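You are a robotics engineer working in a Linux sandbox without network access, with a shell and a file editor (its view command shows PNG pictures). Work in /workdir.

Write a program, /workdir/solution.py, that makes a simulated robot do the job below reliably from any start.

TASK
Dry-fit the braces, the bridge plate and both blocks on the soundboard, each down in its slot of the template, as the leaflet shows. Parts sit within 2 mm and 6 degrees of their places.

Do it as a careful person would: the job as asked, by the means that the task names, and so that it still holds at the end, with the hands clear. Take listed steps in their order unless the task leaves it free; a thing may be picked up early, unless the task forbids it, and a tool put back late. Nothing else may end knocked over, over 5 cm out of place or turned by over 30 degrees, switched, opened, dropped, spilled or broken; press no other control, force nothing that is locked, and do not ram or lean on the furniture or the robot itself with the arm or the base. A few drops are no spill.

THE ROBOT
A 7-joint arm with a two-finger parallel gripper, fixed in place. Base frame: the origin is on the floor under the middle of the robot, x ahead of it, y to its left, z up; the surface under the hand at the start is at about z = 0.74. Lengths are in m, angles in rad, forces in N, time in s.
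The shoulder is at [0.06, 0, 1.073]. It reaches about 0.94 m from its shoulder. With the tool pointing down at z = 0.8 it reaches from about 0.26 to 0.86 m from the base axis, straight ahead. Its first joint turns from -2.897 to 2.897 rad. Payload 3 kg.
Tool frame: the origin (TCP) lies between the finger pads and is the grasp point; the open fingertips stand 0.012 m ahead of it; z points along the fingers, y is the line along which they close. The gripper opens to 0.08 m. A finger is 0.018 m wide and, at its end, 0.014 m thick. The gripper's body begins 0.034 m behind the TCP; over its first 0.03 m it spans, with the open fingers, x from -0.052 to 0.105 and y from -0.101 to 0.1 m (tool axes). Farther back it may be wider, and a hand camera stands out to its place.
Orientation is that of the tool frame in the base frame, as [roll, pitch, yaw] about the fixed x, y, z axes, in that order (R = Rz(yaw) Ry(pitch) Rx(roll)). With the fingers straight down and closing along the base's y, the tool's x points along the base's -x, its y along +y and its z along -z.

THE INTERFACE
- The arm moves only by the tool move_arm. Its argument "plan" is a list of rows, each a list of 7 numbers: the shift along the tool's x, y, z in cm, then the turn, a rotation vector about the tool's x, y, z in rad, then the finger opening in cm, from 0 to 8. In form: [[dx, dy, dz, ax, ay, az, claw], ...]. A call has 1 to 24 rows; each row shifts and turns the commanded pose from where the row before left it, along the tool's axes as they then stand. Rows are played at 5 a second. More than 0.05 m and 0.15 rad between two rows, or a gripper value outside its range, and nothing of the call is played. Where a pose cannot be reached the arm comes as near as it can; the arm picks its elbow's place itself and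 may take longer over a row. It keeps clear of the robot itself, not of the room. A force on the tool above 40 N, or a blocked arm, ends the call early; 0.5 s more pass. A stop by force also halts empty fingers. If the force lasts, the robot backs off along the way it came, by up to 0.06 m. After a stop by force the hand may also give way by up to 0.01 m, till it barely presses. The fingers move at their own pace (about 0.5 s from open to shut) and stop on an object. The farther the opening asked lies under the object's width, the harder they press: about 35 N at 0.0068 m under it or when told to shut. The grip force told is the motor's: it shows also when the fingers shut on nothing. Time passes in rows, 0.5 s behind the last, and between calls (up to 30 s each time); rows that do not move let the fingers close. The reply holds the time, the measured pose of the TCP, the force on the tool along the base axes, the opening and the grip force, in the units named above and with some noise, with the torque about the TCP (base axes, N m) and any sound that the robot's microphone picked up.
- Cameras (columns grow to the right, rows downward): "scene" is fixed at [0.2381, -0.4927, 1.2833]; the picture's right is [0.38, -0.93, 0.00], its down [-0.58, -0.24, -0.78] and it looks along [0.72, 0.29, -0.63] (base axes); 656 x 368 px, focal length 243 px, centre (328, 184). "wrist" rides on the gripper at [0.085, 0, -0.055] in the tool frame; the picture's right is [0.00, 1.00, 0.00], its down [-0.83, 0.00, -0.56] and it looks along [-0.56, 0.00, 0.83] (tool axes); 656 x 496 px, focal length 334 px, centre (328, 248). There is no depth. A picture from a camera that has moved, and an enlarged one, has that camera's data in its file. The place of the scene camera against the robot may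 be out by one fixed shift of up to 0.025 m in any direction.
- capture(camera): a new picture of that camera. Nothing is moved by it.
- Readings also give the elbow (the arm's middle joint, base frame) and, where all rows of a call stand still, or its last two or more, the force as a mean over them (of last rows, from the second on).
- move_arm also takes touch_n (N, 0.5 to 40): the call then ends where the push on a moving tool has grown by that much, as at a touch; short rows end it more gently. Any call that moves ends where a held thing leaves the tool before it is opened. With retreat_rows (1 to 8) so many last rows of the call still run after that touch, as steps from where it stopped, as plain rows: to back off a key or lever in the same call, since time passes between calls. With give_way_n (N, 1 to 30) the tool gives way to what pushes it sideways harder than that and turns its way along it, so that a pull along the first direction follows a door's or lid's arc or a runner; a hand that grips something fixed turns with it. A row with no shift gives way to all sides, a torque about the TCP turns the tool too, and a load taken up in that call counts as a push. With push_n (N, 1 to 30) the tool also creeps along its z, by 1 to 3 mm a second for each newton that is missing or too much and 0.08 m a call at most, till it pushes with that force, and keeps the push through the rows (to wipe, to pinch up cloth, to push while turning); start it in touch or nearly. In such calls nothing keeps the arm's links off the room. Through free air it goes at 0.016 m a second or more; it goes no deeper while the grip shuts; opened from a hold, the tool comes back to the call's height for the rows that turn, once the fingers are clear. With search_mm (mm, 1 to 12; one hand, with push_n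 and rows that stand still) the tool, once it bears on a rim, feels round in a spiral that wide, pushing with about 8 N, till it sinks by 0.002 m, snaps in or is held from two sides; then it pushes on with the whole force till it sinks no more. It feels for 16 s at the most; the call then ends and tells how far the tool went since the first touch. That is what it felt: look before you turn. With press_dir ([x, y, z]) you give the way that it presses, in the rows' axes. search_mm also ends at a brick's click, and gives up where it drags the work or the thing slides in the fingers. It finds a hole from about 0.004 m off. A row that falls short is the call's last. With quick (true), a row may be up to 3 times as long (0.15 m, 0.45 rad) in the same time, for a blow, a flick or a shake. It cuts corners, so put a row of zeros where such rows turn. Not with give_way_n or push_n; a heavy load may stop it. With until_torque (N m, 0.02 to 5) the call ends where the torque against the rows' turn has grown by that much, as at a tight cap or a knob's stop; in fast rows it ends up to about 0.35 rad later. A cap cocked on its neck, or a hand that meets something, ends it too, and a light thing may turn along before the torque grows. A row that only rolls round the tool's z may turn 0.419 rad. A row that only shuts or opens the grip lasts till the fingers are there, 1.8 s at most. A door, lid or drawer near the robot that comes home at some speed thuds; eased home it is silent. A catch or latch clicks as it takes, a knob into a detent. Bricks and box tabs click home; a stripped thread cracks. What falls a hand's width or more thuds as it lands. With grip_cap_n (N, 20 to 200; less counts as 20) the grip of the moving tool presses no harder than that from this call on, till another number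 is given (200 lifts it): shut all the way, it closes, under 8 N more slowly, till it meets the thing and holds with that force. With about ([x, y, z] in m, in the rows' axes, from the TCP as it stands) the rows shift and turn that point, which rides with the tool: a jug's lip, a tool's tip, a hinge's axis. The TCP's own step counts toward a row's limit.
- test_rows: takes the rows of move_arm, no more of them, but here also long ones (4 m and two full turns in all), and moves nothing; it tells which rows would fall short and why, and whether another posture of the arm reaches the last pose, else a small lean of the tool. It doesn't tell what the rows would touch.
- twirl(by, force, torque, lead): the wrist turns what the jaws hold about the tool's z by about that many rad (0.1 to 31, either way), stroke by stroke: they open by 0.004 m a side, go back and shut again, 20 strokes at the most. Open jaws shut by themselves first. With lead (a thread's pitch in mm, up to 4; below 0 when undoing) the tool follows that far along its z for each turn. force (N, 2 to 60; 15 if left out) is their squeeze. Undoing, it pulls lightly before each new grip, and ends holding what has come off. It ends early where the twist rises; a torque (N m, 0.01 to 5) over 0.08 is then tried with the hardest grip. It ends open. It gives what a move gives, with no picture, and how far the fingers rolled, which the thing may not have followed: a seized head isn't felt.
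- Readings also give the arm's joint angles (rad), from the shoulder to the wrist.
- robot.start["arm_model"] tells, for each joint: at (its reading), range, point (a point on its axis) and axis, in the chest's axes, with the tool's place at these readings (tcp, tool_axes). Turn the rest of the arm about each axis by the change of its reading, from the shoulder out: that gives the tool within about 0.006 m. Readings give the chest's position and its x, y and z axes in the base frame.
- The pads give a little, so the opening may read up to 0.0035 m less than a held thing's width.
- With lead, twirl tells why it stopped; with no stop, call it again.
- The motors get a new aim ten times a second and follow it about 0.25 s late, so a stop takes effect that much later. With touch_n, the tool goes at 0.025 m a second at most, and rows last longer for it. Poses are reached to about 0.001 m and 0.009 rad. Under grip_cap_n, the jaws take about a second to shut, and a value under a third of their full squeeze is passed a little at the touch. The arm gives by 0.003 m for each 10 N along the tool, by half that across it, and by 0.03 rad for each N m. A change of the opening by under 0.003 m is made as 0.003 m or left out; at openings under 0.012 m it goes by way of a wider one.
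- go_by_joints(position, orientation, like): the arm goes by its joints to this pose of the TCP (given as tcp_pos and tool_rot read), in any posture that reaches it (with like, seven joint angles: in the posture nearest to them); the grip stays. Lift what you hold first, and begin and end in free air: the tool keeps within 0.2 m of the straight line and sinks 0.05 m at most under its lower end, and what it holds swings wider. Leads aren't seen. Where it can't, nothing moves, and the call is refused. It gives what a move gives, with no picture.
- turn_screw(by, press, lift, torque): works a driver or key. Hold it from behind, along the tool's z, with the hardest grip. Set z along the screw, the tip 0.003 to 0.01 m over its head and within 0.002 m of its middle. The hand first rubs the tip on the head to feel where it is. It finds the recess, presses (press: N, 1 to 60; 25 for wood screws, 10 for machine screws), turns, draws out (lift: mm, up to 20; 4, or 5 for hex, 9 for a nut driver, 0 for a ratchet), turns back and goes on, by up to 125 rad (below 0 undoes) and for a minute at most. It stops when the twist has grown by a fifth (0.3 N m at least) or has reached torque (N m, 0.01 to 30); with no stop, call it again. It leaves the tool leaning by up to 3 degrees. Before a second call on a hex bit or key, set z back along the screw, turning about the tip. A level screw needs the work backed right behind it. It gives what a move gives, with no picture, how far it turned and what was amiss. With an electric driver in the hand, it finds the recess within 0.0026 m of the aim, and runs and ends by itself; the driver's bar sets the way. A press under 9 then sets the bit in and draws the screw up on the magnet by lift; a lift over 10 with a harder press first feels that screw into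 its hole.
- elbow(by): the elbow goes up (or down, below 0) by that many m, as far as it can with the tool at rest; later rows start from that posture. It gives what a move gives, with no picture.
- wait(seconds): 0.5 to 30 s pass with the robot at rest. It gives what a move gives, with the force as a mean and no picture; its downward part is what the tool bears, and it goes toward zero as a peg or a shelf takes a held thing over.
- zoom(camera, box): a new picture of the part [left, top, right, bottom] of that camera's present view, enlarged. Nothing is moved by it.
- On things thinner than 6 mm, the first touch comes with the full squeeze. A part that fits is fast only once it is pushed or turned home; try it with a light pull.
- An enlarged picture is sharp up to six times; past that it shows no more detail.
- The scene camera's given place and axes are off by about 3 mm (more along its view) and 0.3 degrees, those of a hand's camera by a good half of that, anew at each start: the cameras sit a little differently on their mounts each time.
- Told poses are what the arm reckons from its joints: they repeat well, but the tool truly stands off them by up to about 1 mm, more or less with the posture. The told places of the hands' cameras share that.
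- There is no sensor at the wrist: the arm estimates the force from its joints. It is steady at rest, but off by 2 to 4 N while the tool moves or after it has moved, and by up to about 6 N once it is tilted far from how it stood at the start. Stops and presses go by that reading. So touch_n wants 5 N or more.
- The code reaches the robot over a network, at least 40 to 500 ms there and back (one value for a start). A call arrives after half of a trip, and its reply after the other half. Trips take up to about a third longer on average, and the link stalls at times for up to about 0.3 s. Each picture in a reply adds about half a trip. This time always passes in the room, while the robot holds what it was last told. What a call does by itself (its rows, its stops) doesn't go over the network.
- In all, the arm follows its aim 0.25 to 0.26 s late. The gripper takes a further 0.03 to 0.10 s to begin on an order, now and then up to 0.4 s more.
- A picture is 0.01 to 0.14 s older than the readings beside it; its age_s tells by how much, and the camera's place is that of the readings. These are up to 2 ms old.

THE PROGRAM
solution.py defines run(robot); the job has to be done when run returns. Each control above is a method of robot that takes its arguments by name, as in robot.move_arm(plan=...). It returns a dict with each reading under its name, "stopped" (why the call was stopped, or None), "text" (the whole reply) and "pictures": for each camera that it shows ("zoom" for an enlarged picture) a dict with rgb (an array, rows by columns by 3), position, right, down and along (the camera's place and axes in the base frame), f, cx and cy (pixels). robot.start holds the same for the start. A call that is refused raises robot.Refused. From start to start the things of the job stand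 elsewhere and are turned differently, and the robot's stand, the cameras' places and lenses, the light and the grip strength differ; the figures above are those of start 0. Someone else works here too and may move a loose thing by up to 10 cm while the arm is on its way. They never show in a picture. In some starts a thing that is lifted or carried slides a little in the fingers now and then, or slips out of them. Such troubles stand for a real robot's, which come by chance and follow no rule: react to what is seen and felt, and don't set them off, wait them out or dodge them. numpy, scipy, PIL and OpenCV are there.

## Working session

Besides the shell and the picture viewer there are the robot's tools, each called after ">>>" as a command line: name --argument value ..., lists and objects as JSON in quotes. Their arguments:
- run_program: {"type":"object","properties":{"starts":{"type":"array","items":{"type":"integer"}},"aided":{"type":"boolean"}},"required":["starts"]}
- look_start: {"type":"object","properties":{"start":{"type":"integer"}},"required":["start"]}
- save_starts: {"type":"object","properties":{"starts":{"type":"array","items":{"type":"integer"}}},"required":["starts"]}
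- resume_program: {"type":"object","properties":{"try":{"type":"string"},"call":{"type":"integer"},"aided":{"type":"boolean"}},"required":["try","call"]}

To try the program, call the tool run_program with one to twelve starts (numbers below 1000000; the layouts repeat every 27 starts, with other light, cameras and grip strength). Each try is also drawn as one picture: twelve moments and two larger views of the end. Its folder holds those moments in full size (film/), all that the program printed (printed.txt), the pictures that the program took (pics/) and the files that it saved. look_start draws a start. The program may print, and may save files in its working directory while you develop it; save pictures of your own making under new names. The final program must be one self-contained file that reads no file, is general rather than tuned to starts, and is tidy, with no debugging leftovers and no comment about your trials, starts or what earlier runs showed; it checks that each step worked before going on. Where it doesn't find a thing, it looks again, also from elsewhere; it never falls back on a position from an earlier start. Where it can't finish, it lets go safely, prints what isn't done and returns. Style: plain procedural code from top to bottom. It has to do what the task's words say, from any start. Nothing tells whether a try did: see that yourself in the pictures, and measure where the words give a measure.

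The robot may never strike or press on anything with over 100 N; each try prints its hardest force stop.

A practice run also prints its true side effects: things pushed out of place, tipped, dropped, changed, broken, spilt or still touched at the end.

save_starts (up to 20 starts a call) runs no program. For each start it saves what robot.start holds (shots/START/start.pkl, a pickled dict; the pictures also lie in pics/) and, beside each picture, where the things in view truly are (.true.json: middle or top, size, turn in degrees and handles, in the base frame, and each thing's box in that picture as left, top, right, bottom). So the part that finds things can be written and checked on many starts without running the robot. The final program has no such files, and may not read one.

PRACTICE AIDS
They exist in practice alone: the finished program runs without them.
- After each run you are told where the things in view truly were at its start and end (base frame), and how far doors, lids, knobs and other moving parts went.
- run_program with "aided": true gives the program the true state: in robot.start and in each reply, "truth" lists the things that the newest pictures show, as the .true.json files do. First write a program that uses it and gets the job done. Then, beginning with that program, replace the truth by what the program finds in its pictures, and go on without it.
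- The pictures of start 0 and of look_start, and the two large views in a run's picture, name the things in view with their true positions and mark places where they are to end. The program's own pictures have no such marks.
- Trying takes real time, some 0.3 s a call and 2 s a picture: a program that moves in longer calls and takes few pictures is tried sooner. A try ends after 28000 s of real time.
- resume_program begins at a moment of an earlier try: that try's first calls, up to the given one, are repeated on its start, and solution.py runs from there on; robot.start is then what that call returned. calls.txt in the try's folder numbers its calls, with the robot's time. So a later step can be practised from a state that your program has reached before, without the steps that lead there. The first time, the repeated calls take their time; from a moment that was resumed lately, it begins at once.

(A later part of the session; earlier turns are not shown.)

>>> run_program --starts '[59,62,63,64,65,70,72,73,75,76,77,79]' --aided true

```text
start 59: the program ran to its end; ended at 824 s after 322 calls; force stops 0; side effects: none; picture: runs/072_start59/film.png
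truly, at the start (base frame, m): lower cross brace middle [0.635, 0.203, 0.748], turned -9.0 degrees; upper cross brace middle [0.666, 0.256, 0.747], turned -2.0 degrees; transverse bar middle [0.705, 0.295, 0.747], turned 2.0 degrees; long tone bar middle [0.691, 0.332, 0.746], turned 3.0 degrees; short tone bar middle [0.683, 0.408, 0.746], turned -30.0 degrees; finger brace middle [0.475, -0.339, 0.746], turned 0.0 degrees; finger brace middle [0.698, -0.331, 0.746], turned 16.0 degrees; finger brace middle [0.585, -0.388, 0.746], turned 10.0 degrees; finger brace middle [0.578, -0.343, 0.746], turned -25.0 degrees; finger brace middle [0.532, -0.426, 0.746], turned -32.0 degrees; finger brace middle [0.664, -0.394, 0.746], turned 0.0 degrees; cedar brace middle [0.508, -0.367, 0.745], turned -11.0 degrees; cedar brace middle [0.607, -0.454, 0.745], turned 7.0 degrees; cedar brace middle [0.472, -0.494, 0.745], turned -10.0 degrees; cedar brace middle [0.605, -0.542, 0.745], turned -21.0 degrees; neck block middle [0.773, -0.336, 0.774], turned -97.0 degrees
truly, at the end (base frame, m): lower cross brace middle [0.635, -0.055, 0.768], turned -45.0 degrees; upper cross brace middle [0.695, -0.055, 0.768], turned -135.0 degrees; transverse bar middle [0.665, -0.207, 0.768], turned 0.0 degrees; long tone bar middle [0.67, 0.042, 0.767], turned 13.0 degrees; short tone bar middle [0.641, 0.069, 0.767], turned 13.0 degrees; finger brace middle [0.585, -0.051, 0.767], turned 45.0 degrees; finger brace middle [0.557, -0.023, 0.767], turned 45.0 degrees; finger brace middle [0.716, -0.079, 0.767], turned -45.0 degrees; finger brace middle [0.614, -0.079, 0.767], turned 45.0 degrees; finger brace middle [0.772, -0.023, 0.767], turned -45.0 degrees; finger brace middle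 [0.744, -0.051, 0.767], turned -45.0 degrees; cedar brace middle [0.608, -0.238, 0.766], turned 0.0 degrees; cedar brace middle [0.722, -0.237, 0.766], turned 0.0 degrees; cedar brace middle [0.613, -0.176, 0.766], turned -90.0 degrees; cedar brace middle [0.717, -0.176, 0.766], turned -90.0 degrees; neck block middle [0.665, -0.257, 0.795], turned -90.0 degrees
All parts sit in their slots.

start 62: the program ran to its end; ended at 1045 s after 421 calls; force stops 1, the hardest at 40 N; side effects: none; picture: runs/072_start62/film.png
truly, at the start (base frame, m): lower cross brace middle [0.688, 0.192, 0.748], turned -6.0 degrees; upper cross brace middle [0.707, 0.244, 0.747], turned -5.0 degrees; transverse bar middle [0.555, 0.293, 0.747], turned 0.0 degrees; long tone bar middle [0.717, 0.334, 0.746], turned -8.0 degrees; short tone bar middle [0.742, 0.292, 0.746], turned 6.0 degrees; finger brace middle [0.496, -0.36, 0.746], turned -22.0 degrees; finger brace middle [0.615, -0.341, 0.746], turned 11.0 degrees; finger brace middle [0.54, -0.398, 0.746], turned -11.0 degrees; finger brace middle [0.712, -0.337, 0.746], turned 0.0 degrees; finger brace middle [0.484, -0.322, 0.746], turned -1.0 degrees; finger brace middle [0.627, -0.388, 0.746], turned 9.0 degrees; cedar brace middle [0.593, -0.475, 0.745], turned -10.0 degrees; cedar brace middle [0.654, -0.483, 0.745], turned 2.0 degrees; cedar brace middle [0.584, -0.536, 0.745], turned -28.0 degrees; cedar brace middle [0.638, -0.534, 0.745], turned -14.0 degrees; neck block middle [0.814, -0.332, 0.774], turned -79.0 degrees
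truly, at the end (base frame, m): lower cross brace middle [0.635, -0.055, 0.768], turned -45.0 degrees; upper cross brace middle [0.695, -0.055, 0.768], turned -135.0 degrees; transverse bar middle [0.665, -0.207, 0.768], turned 0.0 degrees; long tone bar middle [0.67, 0.041, 0.767], turned 13.0 degrees; short tone bar middle [0.641, 0.069, 0.767], turned 13.0 degrees; finger brace middle [0.716, -0.079, 0.767], turned -45.0 degrees; finger brace middle [0.613, -0.08, 0.767], turned 45.0 degrees; finger brace middle [0.773, -0.022, 0.767], turned -45.0 degrees; finger brace middle [0.585, -0.051, 0.767], turned 46.0 degrees; finger brace middle [0.557, -0.023, 0.767], turned 45.0 degrees; finger brace middle [0.744, -0.051, 0.767], turned -45.0 degrees; cedar brace middle [0.614, -0.175, 0.766], turned -90.0 degrees; cedar brace middle [0.717, -0.176, 0.766], turned 90.0 degrees; cedar brace middle [0.722, -0.238, 0.766], turned 180.0 degrees; cedar brace middle [0.608, -0.237, 0.766], turned 0.0 degrees; neck block middle [0.665, -0.257, 0.795], turned -90.0 degrees
All parts sit in their slots.

start 63: the program ran to its end; ended at 815 s after 323 calls; force stops 0; side effects: none; picture: runs/072_start63/film.png
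truly, at the start (base frame, m): lower cross brace middle [0.577, 0.233, 0.748], turned -3.0 degrees; upper cross brace middle [0.689, 0.181, 0.747], turned 0.0 degrees; transverse bar middle [0.713, 0.267, 0.747], turned 1.0 degrees; long tone bar middle [0.788, 0.342, 0.746], turned -2.0 degrees; short tone bar middle [0.591, 0.388, 0.746], turned 29.0 degrees; finger brace middle [0.443, -0.239, 0.746], turned 36.0 degrees; finger brace middle [0.619, -0.343, 0.746], turned -28.0 degrees; finger brace middle [0.581, -0.4, 0.746], turned 3.0 degrees; finger brace middle [0.7, -0.379, 0.746], turned 23.0 degrees; finger brace middle [0.521, -0.446, 0.746], turned 3.0 degrees; finger brace middle [0.624, -0.431, 0.746], turned -5.0 degrees; cedar brace middle [0.443, -0.387, 0.745], turned -22.0 degrees; cedar brace middle [0.628, -0.46, 0.745], turned 12.0 degrees; cedar brace middle [0.498, -0.486, 0.745], turned -3.0 degrees; cedar brace middle [0.705, -0.552, 0.745], turned 33.0 degrees; neck block middle [0.777, -0.344, 0.774], turned -106.0 degrees
truly, at the end (base frame, m): lower cross brace middle [0.635, -0.055, 0.768], turned -45.0 degrees; upper cross brace middle [0.695, -0.055, 0.768], turned -135.0 degrees; transverse bar middle [0.665, -0.206, 0.768], turned 0.0 degrees; long tone bar middle [0.67, 0.041, 0.767], turned 13.0 degrees; short tone bar middle [0.641, 0.069, 0.767], turned 13.0 degrees; finger brace middle [0.557, -0.023, 0.767], turned 45.0 degrees; finger brace middle [0.586, -0.051, 0.767], turned 46.0 degrees; finger brace middle [0.716, -0.079, 0.767], turned -45.0 degrees; finger brace middle [0.613, -0.079, 0.767], turned 45.0 degrees; finger brace middle [0.773, -0.023, 0.767], turned -45.0 degrees; finger brace middle [0.744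, -0.051, 0.767], turned 135.0 degrees; cedar brace middle [0.722, -0.237, 0.766], turned 0.0 degrees; cedar brace middle [0.613, -0.176, 0.766], turned 90.0 degrees; cedar brace middle [0.717, -0.175, 0.766], turned -90.0 degrees; cedar brace middle [0.608, -0.237, 0.766], turned 0.0 degrees; neck block middle [0.665, -0.256, 0.795], turned -90.0 degrees
All parts sit in their slots.

start 64: the program ran to its end; ended at 835 s after 357 calls; force stops 1, the hardest at 40 N; side effects: none; picture: runs/072_start64/film.png
truly, at the start (base frame, m): lower cross brace middle [0.716, 0.203, 0.748], turned -5.0 degrees; upper cross brace middle [0.672, 0.257, 0.747], turned 2.0 degrees; transverse bar middle [0.667, 0.295, 0.747], turned 2.0 degrees; long tone bar middle [0.69, 0.332, 0.746], turned -3.0 degrees; short tone bar middle [0.634, 0.402, 0.746], turned -4.0 degrees; finger brace middle [0.534, -0.353, 0.746], turned -6.0 degrees; finger brace middle [0.63, -0.343, 0.746], turned 21.0 degrees; finger brace middle [0.557, -0.4, 0.746], turned 4.0 degrees; finger brace middle [0.702, -0.38, 0.746], turned 25.0 degrees; finger brace middle [0.454, -0.405, 0.746], turned 37.0 degrees; finger brace middle [0.776, -0.349, 0.746], turned -8.0 degrees; cedar brace middle [0.513, -0.472, 0.745], turned 15.0 degrees; cedar brace middle [0.761, -0.387, 0.745], turned 32.0 degrees; cedar brace middle [0.56, -0.52, 0.745], turned -38.0 degrees; neck block middle [0.87, -0.335, 0.774], turned -86.0 degrees; tail block middle [0.861, -0.386, 0.774], turned -80.0 degrees
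truly, at the end (base frame, m): lower cross brace middle [0.635, -0.055, 0.768], turned -45.0 degrees; upper cross brace middle [0.696, -0.055, 0.768], turned -135.0 degrees; transverse bar middle [0.665, -0.207, 0.768], turned 0.0 degrees; long tone bar middle [0.67, 0.041, 0.767], turned 13.0 degrees; short tone bar middle [0.641, 0.069, 0.767], turned 13.0 degrees; finger brace middle [0.614, -0.08, 0.767], turned 45.0 degrees; finger brace middle [0.585, -0.051, 0.767], turned 45.0 degrees; finger brace middle [0.744, -0.051, 0.767], turned -45.0 degrees; finger brace middle [0.716, -0.079, 0.767], turned -45.0 degrees; finger brace middle [0.773, -0.023, 0.767], turned -45.0 degrees; finger brace middle [0.557, -0.023, 0.767], turned 45.0 degrees; cedar brace middle [0.722, -0.238, 0.766], turned 0.0 degrees; cedar brace middle [0.608, -0.238, 0.766], turned 0.0 degrees; cedar brace middle [0.613, -0.176, 0.766], turned -90.0 degrees; cedar brace middle [0.717, -0.176, 0.766], turned 90.0 degrees; neck block middle [0.665, -0.257, 0.795], turned -90.0 degrees
All parts sit in their slots.

start 65: the program ran to its end; ended at 807 s after 329 calls; force stops 0; side effects: none; picture: runs/072_start65/film.png
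truly, at the start (base frame, m): lower cross brace middle [0.553, 0.208, 0.748], turned -6.0 degrees; upper cross brace middle [0.663, 0.248, 0.747], turned 0.0 degrees; transverse bar middle [0.561, 0.291, 0.747], turned -1.0 degrees; long tone bar middle [0.759, 0.315, 0.746], turned -1.0 degrees; short tone bar middle [0.602, 0.415, 0.746], turned -15.0 degrees; finger brace middle [0.508, -0.331, 0.746], turned 0.0 degrees; finger brace middle [0.683, -0.355, 0.746], turned -20.0 degrees; finger brace middle [0.605, -0.347, 0.746], turned -16.0 degrees; finger brace middle [0.61, -0.392, 0.746], turned 13.0 degrees; finger brace middle [0.487, -0.431, 0.746], turned -5.0 degrees; finger brace middle [0.568, -0.437, 0.746], turned -27.0 degrees; cedar brace middle [0.497, -0.401, 0.745], turned 4.0 degrees; cedar brace middle [0.502, -0.477, 0.745], turned 38.0 degrees; neck block middle [0.787, -0.362, 0.774], turned -73.0 degrees; tail block middle [0.774, -0.412, 0.774], turned -84.0 degrees; bridge plate middle [0.76, -0.462, 0.755], turned -91.0 degrees
truly, at the end (base frame, m): lower cross brace middle [0.635, -0.055, 0.768], turned -45.0 degrees; upper cross brace middle [0.695, -0.055, 0.768], turned -135.0 degrees; transverse bar middle [0.665, -0.207, 0.768], turned 0.0 degrees; long tone bar middle [0.67, 0.041, 0.767], turned 13.0 degrees; short tone bar middle [0.641, 0.069, 0.767], turned 13.0 degrees; finger brace middle [0.557, -0.023, 0.767], turned 45.0 degrees; finger brace middle [0.614, -0.08, 0.767], turned 45.0 degrees; finger brace middle [0.586, -0.051, 0.767], turned 45.0 degrees; finger brace middle [0.716, -0.08, 0.767], turned -45.0 degrees; finger brace middle [0.744, -0.051, 0.767], turned -45.0 degrees; finger brace middle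 [0.772, -0.023, 0.767], turned -45.0 degrees; cedar brace middle [0.722, -0.238, 0.766], turned 0.0 degrees; cedar brace middle [0.613, -0.176, 0.766], turned -90.0 degrees; cedar brace middle [0.717, -0.176, 0.766], turned 90.0 degrees; cedar brace middle [0.608, -0.238, 0.766], turned 0.0 degrees; neck block middle [0.665, -0.257, 0.795], turned -90.0 degrees
All parts sit in their slots.

start 70: the program ran to its end; ended at 859 s after 339 calls; force stops 0; side effects: none; picture: runs/072_start70/film.png
truly, at the start (base frame, m): lower cross brace middle [0.76, 0.194, 0.748], turned 2.0 degrees; upper cross brace middle [0.711, 0.24, 0.747], turned -3.0 degrees; transverse bar middle [0.662, 0.288, 0.747], turned -2.0 degrees; long tone bar middle [0.727, 0.318, 0.746], turned 1.0 degrees; short tone bar middle [0.696, 0.351, 0.746], turned -7.0 degrees; finger brace middle [0.433, -0.255, 0.746], turned -28.0 degrees; finger brace middle [0.581, -0.344, 0.746], turned -34.0 degrees; finger brace middle [0.463, -0.312, 0.746], turned -21.0 degrees; finger brace middle [0.681, -0.348, 0.746], turned 0.0 degrees; finger brace middle [0.533, -0.405, 0.746], turned -21.0 degrees; finger brace middle [0.714, -0.42, 0.746], turned 34.0 degrees; cedar brace middle [0.443, -0.389, 0.745], turned -25.0 degrees; cedar brace middle [0.618, -0.471, 0.745], turned 10.0 degrees; cedar brace middle [0.521, -0.537, 0.745], turned -18.0 degrees; cedar brace middle [0.541, -0.466, 0.745], turned 33.0 degrees; neck block middle [0.806, -0.354, 0.774], turned -103.0 degrees
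truly, at the end (base frame, m): lower cross brace middle [0.635, -0.055, 0.768], turned -45.0 degrees; upper cross brace middle [0.694, -0.055, 0.768], turned -135.0 degrees; transverse bar middle [0.665, -0.207, 0.768], turned 0.0 degrees; long tone bar middle [0.67, 0.041, 0.767], turned 13.0 degrees; short tone bar middle [0.641, 0.069, 0.767], turned 13.0 degrees; finger brace middle [0.585, -0.051, 0.767], turned -135.0 degrees; finger brace middle [0.716, -0.079, 0.767], turned -45.0 degrees; finger brace middle [0.557, -0.023, 0.767], turned 45.0 degrees; finger brace middle [0.614, -0.08, 0.767], turned 45.0 degrees; finger brace middle [0.744, -0.051, 0.767], turned -45.0 degrees; finger brace middle [0.773, -0.024, 0.767], turned -45.0 degrees; cedar brace middle [0.722, -0.238, 0.766], turned 0.0 degrees; cedar brace middle [0.613, -0.176, 0.766], turned 90.0 degrees; cedar brace middle [0.608, -0.238, 0.766], turned 0.0 degrees; cedar brace middle [0.717, -0.176, 0.766], turned 90.0 degrees; neck block middle [0.665, -0.257, 0.795], turned -90.0 degrees
All parts sit in their slots.

start 72: the program ran to its end; ended at 990 s after 330 calls; force stops 1, the hardest at 40 N; side effects: none; picture: runs/072_start72/film.png
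truly, at the start (base frame, m): lower cross brace middle [0.57, 0.201, 0.748], turned 2.0 degrees; upper cross brace middle [0.596, 0.246, 0.747], turned -6.0 degrees; transverse bar middle [0.689, 0.292, 0.747], turned 0.0 degrees; long tone bar middle [0.666, 0.33, 0.746], turned -8.0 degrees; short tone bar middle [0.662, 0.403, 0.746], turned -18.0 degrees; finger brace middle [0.489, -0.316, 0.746], turned -21.0 degrees; finger brace middle [0.652, -0.359, 0.746], turned 9.0 degrees; finger brace middle [0.517, -0.386, 0.746], turned 34.0 degrees; finger brace middle [0.631, -0.393, 0.746], turned 2.0 degrees; finger brace middle [0.457, -0.373, 0.746], turned 20.0 degrees; finger brace middle [0.677, -0.427, 0.746], turned -11.0 degrees; cedar brace middle [0.517, -0.502, 0.745], turned -7.0 degrees; cedar brace middle [0.728, -0.383, 0.745], turned 23.0 degrees; cedar brace middle [0.445, -0.472, 0.745], turned 12.0 degrees; cedar brace middle [0.574, -0.472, 0.745], turned -28.0 degrees; neck block middle [0.845, -0.36, 0.774], turned -102.0 degrees
truly, at the end (base frame, m): lower cross brace middle [0.635, -0.055, 0.768], turned -45.0 degrees; upper cross brace middle [0.695, -0.054, 0.768], turned -135.0 degrees; transverse bar middle [0.689, 0.292, 0.747], turned 0.0 degrees; long tone bar middle [0.67, 0.041, 0.767], turned 13.0 degrees; short tone bar middle [0.641, 0.069, 0.767], turned 13.0 degrees; finger brace middle [0.585, -0.051, 0.767], turned 45.0 degrees; finger brace middle [0.613, -0.08, 0.767], turned 45.0 degrees; finger brace middle [0.534, -0.305, 0.746], turned -1.0 degrees; finger brace middle [0.745, -0.051, 0.767], turned -45.0 degrees; finger brace middle [0.716, -0.08, 0.767], turned -45.0 degrees; finger brace middle [0.772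, -0.023, 0.767], turned -45.0 degrees; cedar brace middle [0.517, -0.502, 0.745], turned -7.0 degrees; cedar brace middle [0.728, -0.383, 0.745], turned 23.0 degrees; cedar brace middle [0.445, -0.472, 0.745], turned 12.0 degrees; cedar brace middle [0.574, -0.472, 0.745], turned -28.0 degrees; neck block middle [0.845, -0.36, 0.774], turned -102.0 degrees
Not fitted: finger brace, transverse bar, cedar brace, cedar brace, cedar brace, cedar brace, neck block, tail block

start 73: the program ran to its end; ended at 833 s after 341 calls; force stops 0; side effects: none; picture: runs/072_start73/film.png
truly, at the start (base frame, m): lower cross brace middle [0.638, 0.196, 0.748], turned -3.0 degrees; upper cross brace middle [0.671, 0.243, 0.747], turned 0.0 degrees; transverse bar middle [0.642, 0.292, 0.747], turned -4.0 degrees; long tone bar middle [0.653, 0.339, 0.746], turned -1.0 degrees; short tone bar middle [0.747, 0.407, 0.746], turned 3.0 degrees; finger brace middle [0.45, -0.249, 0.746], turned 7.0 degrees; finger brace middle [0.565, -0.39, 0.746], turned -17.0 degrees; finger brace middle [0.533, -0.341, 0.746], turned 10.0 degrees; finger brace middle [0.583, -0.426, 0.746], turned 1.0 degrees; cedar brace middle [0.453, -0.442, 0.745], turned -18.0 degrees; cedar brace middle [0.592, -0.456, 0.745], turned 0.0 degrees; cedar brace middle [0.608, -0.523, 0.745], turned -18.0 degrees; neck block middle [0.841, -0.34, 0.774], turned -102.0 degrees; tail block middle [0.842, -0.403, 0.774], turned -122.0 degrees; bridge plate middle [0.762, -0.476, 0.755], turned -103.0 degrees
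truly, at the end (base frame, m): lower cross brace middle [0.635, -0.055, 0.768], turned -45.0 degrees; upper cross brace middle [0.695, -0.055, 0.768], turned -135.0 degrees; transverse bar middle [0.666, -0.206, 0.768], turned 0.0 degrees; long tone bar middle [0.67, 0.041, 0.767], turned 13.0 degrees; short tone bar middle [0.64, 0.069, 0.767], turned 13.0 degrees; finger brace middle [0.585, -0.051, 0.767], turned 45.0 degrees; finger brace middle [0.745, -0.051, 0.767], turned -45.0 degrees; finger brace middle [0.772, -0.023, 0.767], turned -45.0 degrees; finger brace middle [0.716, -0.079, 0.767], turned -45.0 degrees; finger brace middle [0.613, -0.079, 0.767], turned 45.0 degrees; finger brace middle [0.557, -0.023, 0.767], turned 45.0 degrees; cedar brace middle [0.722, -0.238, 0.766], turned 0.0 degrees; cedar brace middle [0.608, -0.238, 0.766], turned 0.0 degrees; cedar brace middle [0.613, -0.175, 0.766], turned 90.0 degrees; cedar brace middle [0.717, -0.176, 0.766], turned -90.0 degrees; neck block middle [0.665, -0.257, 0.795], turned -90.0 degrees
All parts sit in their slots.

start 75: the program ran to its end; ended at 931 s after 330 calls; force stops 0; side effects: none; picture: runs/072_start75/film.png
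truly, at the start (base frame, m): lower cross brace middle [0.676, 0.29, 0.748], turned 4.0 degrees; upper cross brace middle [0.733, 0.348, 0.747], turned -1.0 degrees; transverse bar middle [0.714, 0.388, 0.747], turned -1.0 degrees; long tone bar middle [0.669, 0.432, 0.746], turned -11.0 degrees; short tone bar middle [0.671, 0.516, 0.746], turned -29.0 degrees; finger brace middle [0.546, -0.253, 0.746], turned -7.0 degrees; finger brace middle [0.635, -0.245, 0.746], turned 14.0 degrees; finger brace middle [0.581, -0.289, 0.746], turned -12.0 degrees; finger brace middle [0.674, -0.291, 0.746], turned 10.0 degrees; finger brace middle [0.587, -0.373, 0.746], turned 2.0 degrees; finger brace middle [0.614, -0.338, 0.746], turned -12.0 degrees; cedar brace middle [0.475, -0.355, 0.745], turned -29.0 degrees; cedar brace middle [0.511, -0.309, 0.745], turned -13.0 degrees; cedar brace middle [0.651, -0.375, 0.745], turned -5.0 degrees; cedar brace middle [0.609, -0.43, 0.745], turned -28.0 degrees; neck block middle [0.783, -0.234, 0.774], turned -89.0 degrees
truly, at the end (base frame, m): lower cross brace middle [0.635, 0.045, 0.768], turned -45.0 degrees; upper cross brace middle [0.695, 0.045, 0.768], turned -135.0 degrees; transverse bar middle [0.665, -0.107, 0.768], turned 0.0 degrees; long tone bar middle [0.671, 0.141, 0.767], turned 13.0 degrees; short tone bar middle [0.641, 0.169, 0.767], turned 13.0 degrees; finger brace middle [0.557, 0.077, 0.767], turned 46.0 degrees; finger brace middle [0.585, 0.049, 0.767], turned 45.0 degrees; finger brace middle [0.613, 0.02, 0.767], turned 45.0 degrees; finger brace middle [0.716, 0.02, 0.767], turned -45.0 degrees; finger brace middle [0.772, 0.077, 0.767], turned -45.0 degrees; finger brace middle [0.745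, 0.048, 0.767], turned -45.0 degrees; cedar brace middle [0.722, -0.138, 0.766], turned 1.0 degrees; cedar brace middle [0.608, -0.138, 0.766], turned 0.0 degrees; cedar brace middle [0.613, -0.076, 0.766], turned -90.0 degrees; cedar brace middle [0.717, -0.076, 0.766], turned -90.0 degrees; neck block middle [0.665, -0.157, 0.795], turned -90.0 degrees
All parts sit in their slots.

start 76: the program ran to its end; ended at 962 s after 396 calls; force stops 1, the hardest at 40 N; side effects: none; picture: runs/072_start76/film.png
truly, at the start (base frame, m): lower cross brace middle [0.691, 0.21, 0.748], turned 3.0 degrees; upper cross brace middle [0.601, 0.25, 0.747], turned -4.0 degrees; transverse bar middle [0.636, 0.299, 0.747], turned -4.0 degrees; long tone bar middle [0.675, 0.33, 0.746], turned 0.0 degrees; short tone bar middle [0.582, 0.396, 0.746], turned -6.0 degrees; finger brace middle [0.558, -0.337, 0.746], turned -19.0 degrees; finger brace middle [0.659, -0.353, 0.746], turned -12.0 degrees; finger brace middle [0.462, -0.345, 0.746], turned -9.0 degrees; finger brace middle [0.582, -0.379, 0.746], turned 20.0 degrees; finger brace middle [0.567, -0.434, 0.746], turned 10.0 degrees; finger brace middle [0.682, -0.448, 0.746], turned 3.0 degrees; cedar brace middle [0.467, -0.395, 0.745], turned 3.0 degrees; cedar brace middle [0.58, -0.468, 0.745], turned 17.0 degrees; neck block middle [0.844, -0.332, 0.774], turned -64.0 degrees; tail block middle [0.746, -0.375, 0.774], turned -72.0 degrees; bridge plate middle [0.813, -0.449, 0.755], turned -71.0 degrees
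truly, at the end (base frame, m): lower cross brace middle [0.635, -0.055, 0.768], turned -45.0 degrees; upper cross brace middle [0.695, -0.055, 0.768], turned -135.0 degrees; transverse bar middle [0.665, -0.207, 0.768], turned 0.0 degrees; long tone bar middle [0.67, 0.041, 0.767], turned 13.0 degrees; short tone bar middle [0.641, 0.068, 0.767], turned 13.0 degrees; finger brace middle [0.585, -0.051, 0.767], turned 45.0 degrees; finger brace middle [0.716, -0.079, 0.767], turned -45.0 degrees; finger brace middle [0.614, -0.079, 0.767], turned 45.0 degrees; finger brace middle [0.744, -0.051, 0.767], turned -45.0 degrees; finger brace middle [0.557, -0.024, 0.767], turned 45.0 degrees; finger brace middle [0.772, -0.023, 0.767], turned -45.0 degrees; cedar brace middle [0.608, -0.238, 0.766], turned 0.0 degrees; cedar brace middle [0.722, -0.238, 0.766], turned 0.0 degrees; cedar brace middle [0.717, -0.176, 0.766], turned -90.0 degrees; cedar brace middle [0.613, -0.177, 0.767], turned 90.0 degrees; neck block middle [0.665, -0.257, 0.795], turned -90.0 degrees
All parts sit in their slots.

start 77: the program ran to its end; ended at 903 s after 368 calls; force stops 0; side effects: none; picture: runs/072_start77/film.png
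truly, at the start (base frame, m): lower cross brace middle [0.725, 0.187, 0.748], turned -2.0 degrees; upper cross brace middle [0.629, 0.244, 0.747], turned 2.0 degrees; transverse bar middle [0.712, 0.288, 0.747], turned 0.0 degrees; long tone bar middle [0.741, 0.322, 0.746], turned 5.0 degrees; short tone bar middle [0.682, 0.415, 0.746], turned -14.0 degrees; finger brace middle [0.527, -0.357, 0.746], turned 8.0 degrees; finger brace middle [0.599, -0.337, 0.746], turned -24.0 degrees; finger brace middle [0.507, -0.32, 0.746], turned -8.0 degrees; finger brace middle [0.708, -0.395, 0.746], turned 7.0 degrees; finger brace middle [0.665, -0.455, 0.746], turned -9.0 degrees; finger brace middle [0.611, -0.394, 0.746], turned -6.0 degrees; cedar brace middle [0.47, -0.414, 0.745], turned -22.0 degrees; cedar brace middle [0.58, -0.461, 0.745], turned -21.0 degrees; cedar brace middle [0.481, -0.473, 0.745], turned -33.0 degrees; cedar brace middle [0.616, -0.538, 0.745], turned 20.0 degrees; neck block middle [0.73, -0.343, 0.774], turned -98.0 degrees
truly, at the end (base frame, m): lower cross brace middle [0.635, -0.055, 0.768], turned -45.0 degrees; upper cross brace middle [0.695, -0.055, 0.768], turned -135.0 degrees; transverse bar middle [0.665, -0.207, 0.768], turned 0.0 degrees; long tone bar middle [0.67, 0.041, 0.767], turned 13.0 degrees; short tone bar middle [0.641, 0.069, 0.767], turned 13.0 degrees; finger brace middle [0.716, -0.079, 0.767], turned -46.0 degrees; finger brace middle [0.557, -0.023, 0.767], turned 45.0 degrees; finger brace middle [0.585, -0.051, 0.767], turned 45.0 degrees; finger brace middle [0.614, -0.08, 0.767], turned 45.0 degrees; finger brace middle [0.773, -0.023, 0.767], turned -46.0 degrees; finger brace middle [0.745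, -0.051, 0.767], turned -44.0 degrees; cedar brace middle [0.609, -0.238, 0.766], turned 0.0 degrees; cedar brace middle [0.722, -0.238, 0.766], turned 0.0 degrees; cedar brace middle [0.613, -0.175, 0.766], turned -90.0 degrees; cedar brace middle [0.717, -0.176, 0.766], turned 90.0 degrees; neck block middle [0.665, -0.257, 0.795], turned -90.0 degrees
All parts sit in their slots.

start 79: the program ran to its end; ended at 892 s after 352 calls; force stops 0; side effects: none; picture: runs/072_start79/film.png
truly, at the start (base frame, m): lower cross brace middle [0.651, 0.188, 0.748], turned 1.0 degrees; upper cross brace middle [0.672, 0.254, 0.747], turned 0.0 degrees; transverse bar middle [0.666, 0.3, 0.747], turned -3.0 degrees; long tone bar middle [0.696, 0.342, 0.746], turned -4.0 degrees; short tone bar middle [0.713, 0.415, 0.746], turned 23.0 degrees; finger brace middle [0.526, -0.344, 0.746], turned 4.0 degrees; finger brace middle [0.614, -0.352, 0.746], turned -7.0 degrees; finger brace middle [0.457, -0.283, 0.746], turned 7.0 degrees; finger brace middle [0.747, -0.416, 0.746], turned -29.0 degrees; finger brace middle [0.445, -0.352, 0.746], turned -3.0 degrees; finger brace middle [0.561, -0.409, 0.746], turned -24.0 degrees; cedar brace middle [0.585, -0.472, 0.745], turned 0.0 degrees; cedar brace middle [0.649, -0.452, 0.745], turned -2.0 degrees; cedar brace middle [0.465, -0.417, 0.745], turned 15.0 degrees; cedar brace middle [0.615, -0.526, 0.745], turned 16.0 degrees; neck block middle [0.746, -0.361, 0.774], turned -85.0 degrees
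truly, at the end (base frame, m): lower cross brace middle [0.635, -0.055, 0.768], turned -45.0 degrees; upper cross brace middle [0.695, -0.054, 0.768], turned -135.0 degrees; transverse bar middle [0.665, -0.207, 0.768], turned 0.0 degrees; long tone bar middle [0.67, 0.041, 0.767], turned 13.0 degrees; short tone bar middle [0.641, 0.07, 0.767], turned 13.0 degrees; finger brace middle [0.614, -0.079, 0.767], turned 45.0 degrees; finger brace middle [0.717, -0.08, 0.767], turned -45.0 degrees; finger brace middle [0.586, -0.051, 0.767], turned 45.0 degrees; finger brace middle [0.772, -0.023, 0.767], turned -45.0 degrees; finger brace middle [0.557, -0.023, 0.767], turned 46.0 degrees; finger brace middle [0.744, -0.051, 0.767], turned -45.0 degrees; cedar brace middle [0.613, -0.176, 0.766], turned -90.0 degrees; cedar brace middle [0.722, -0.237, 0.766], turned 0.0 degrees; cedar brace middle [0.608, -0.238, 0.766], turned 0.0 degrees; cedar brace middle [0.718, -0.176, 0.766], turned 90.0 degrees; neck block middle [0.665, -0.257, 0.795], turned -90.0 degrees
All parts sit in their slots.
```

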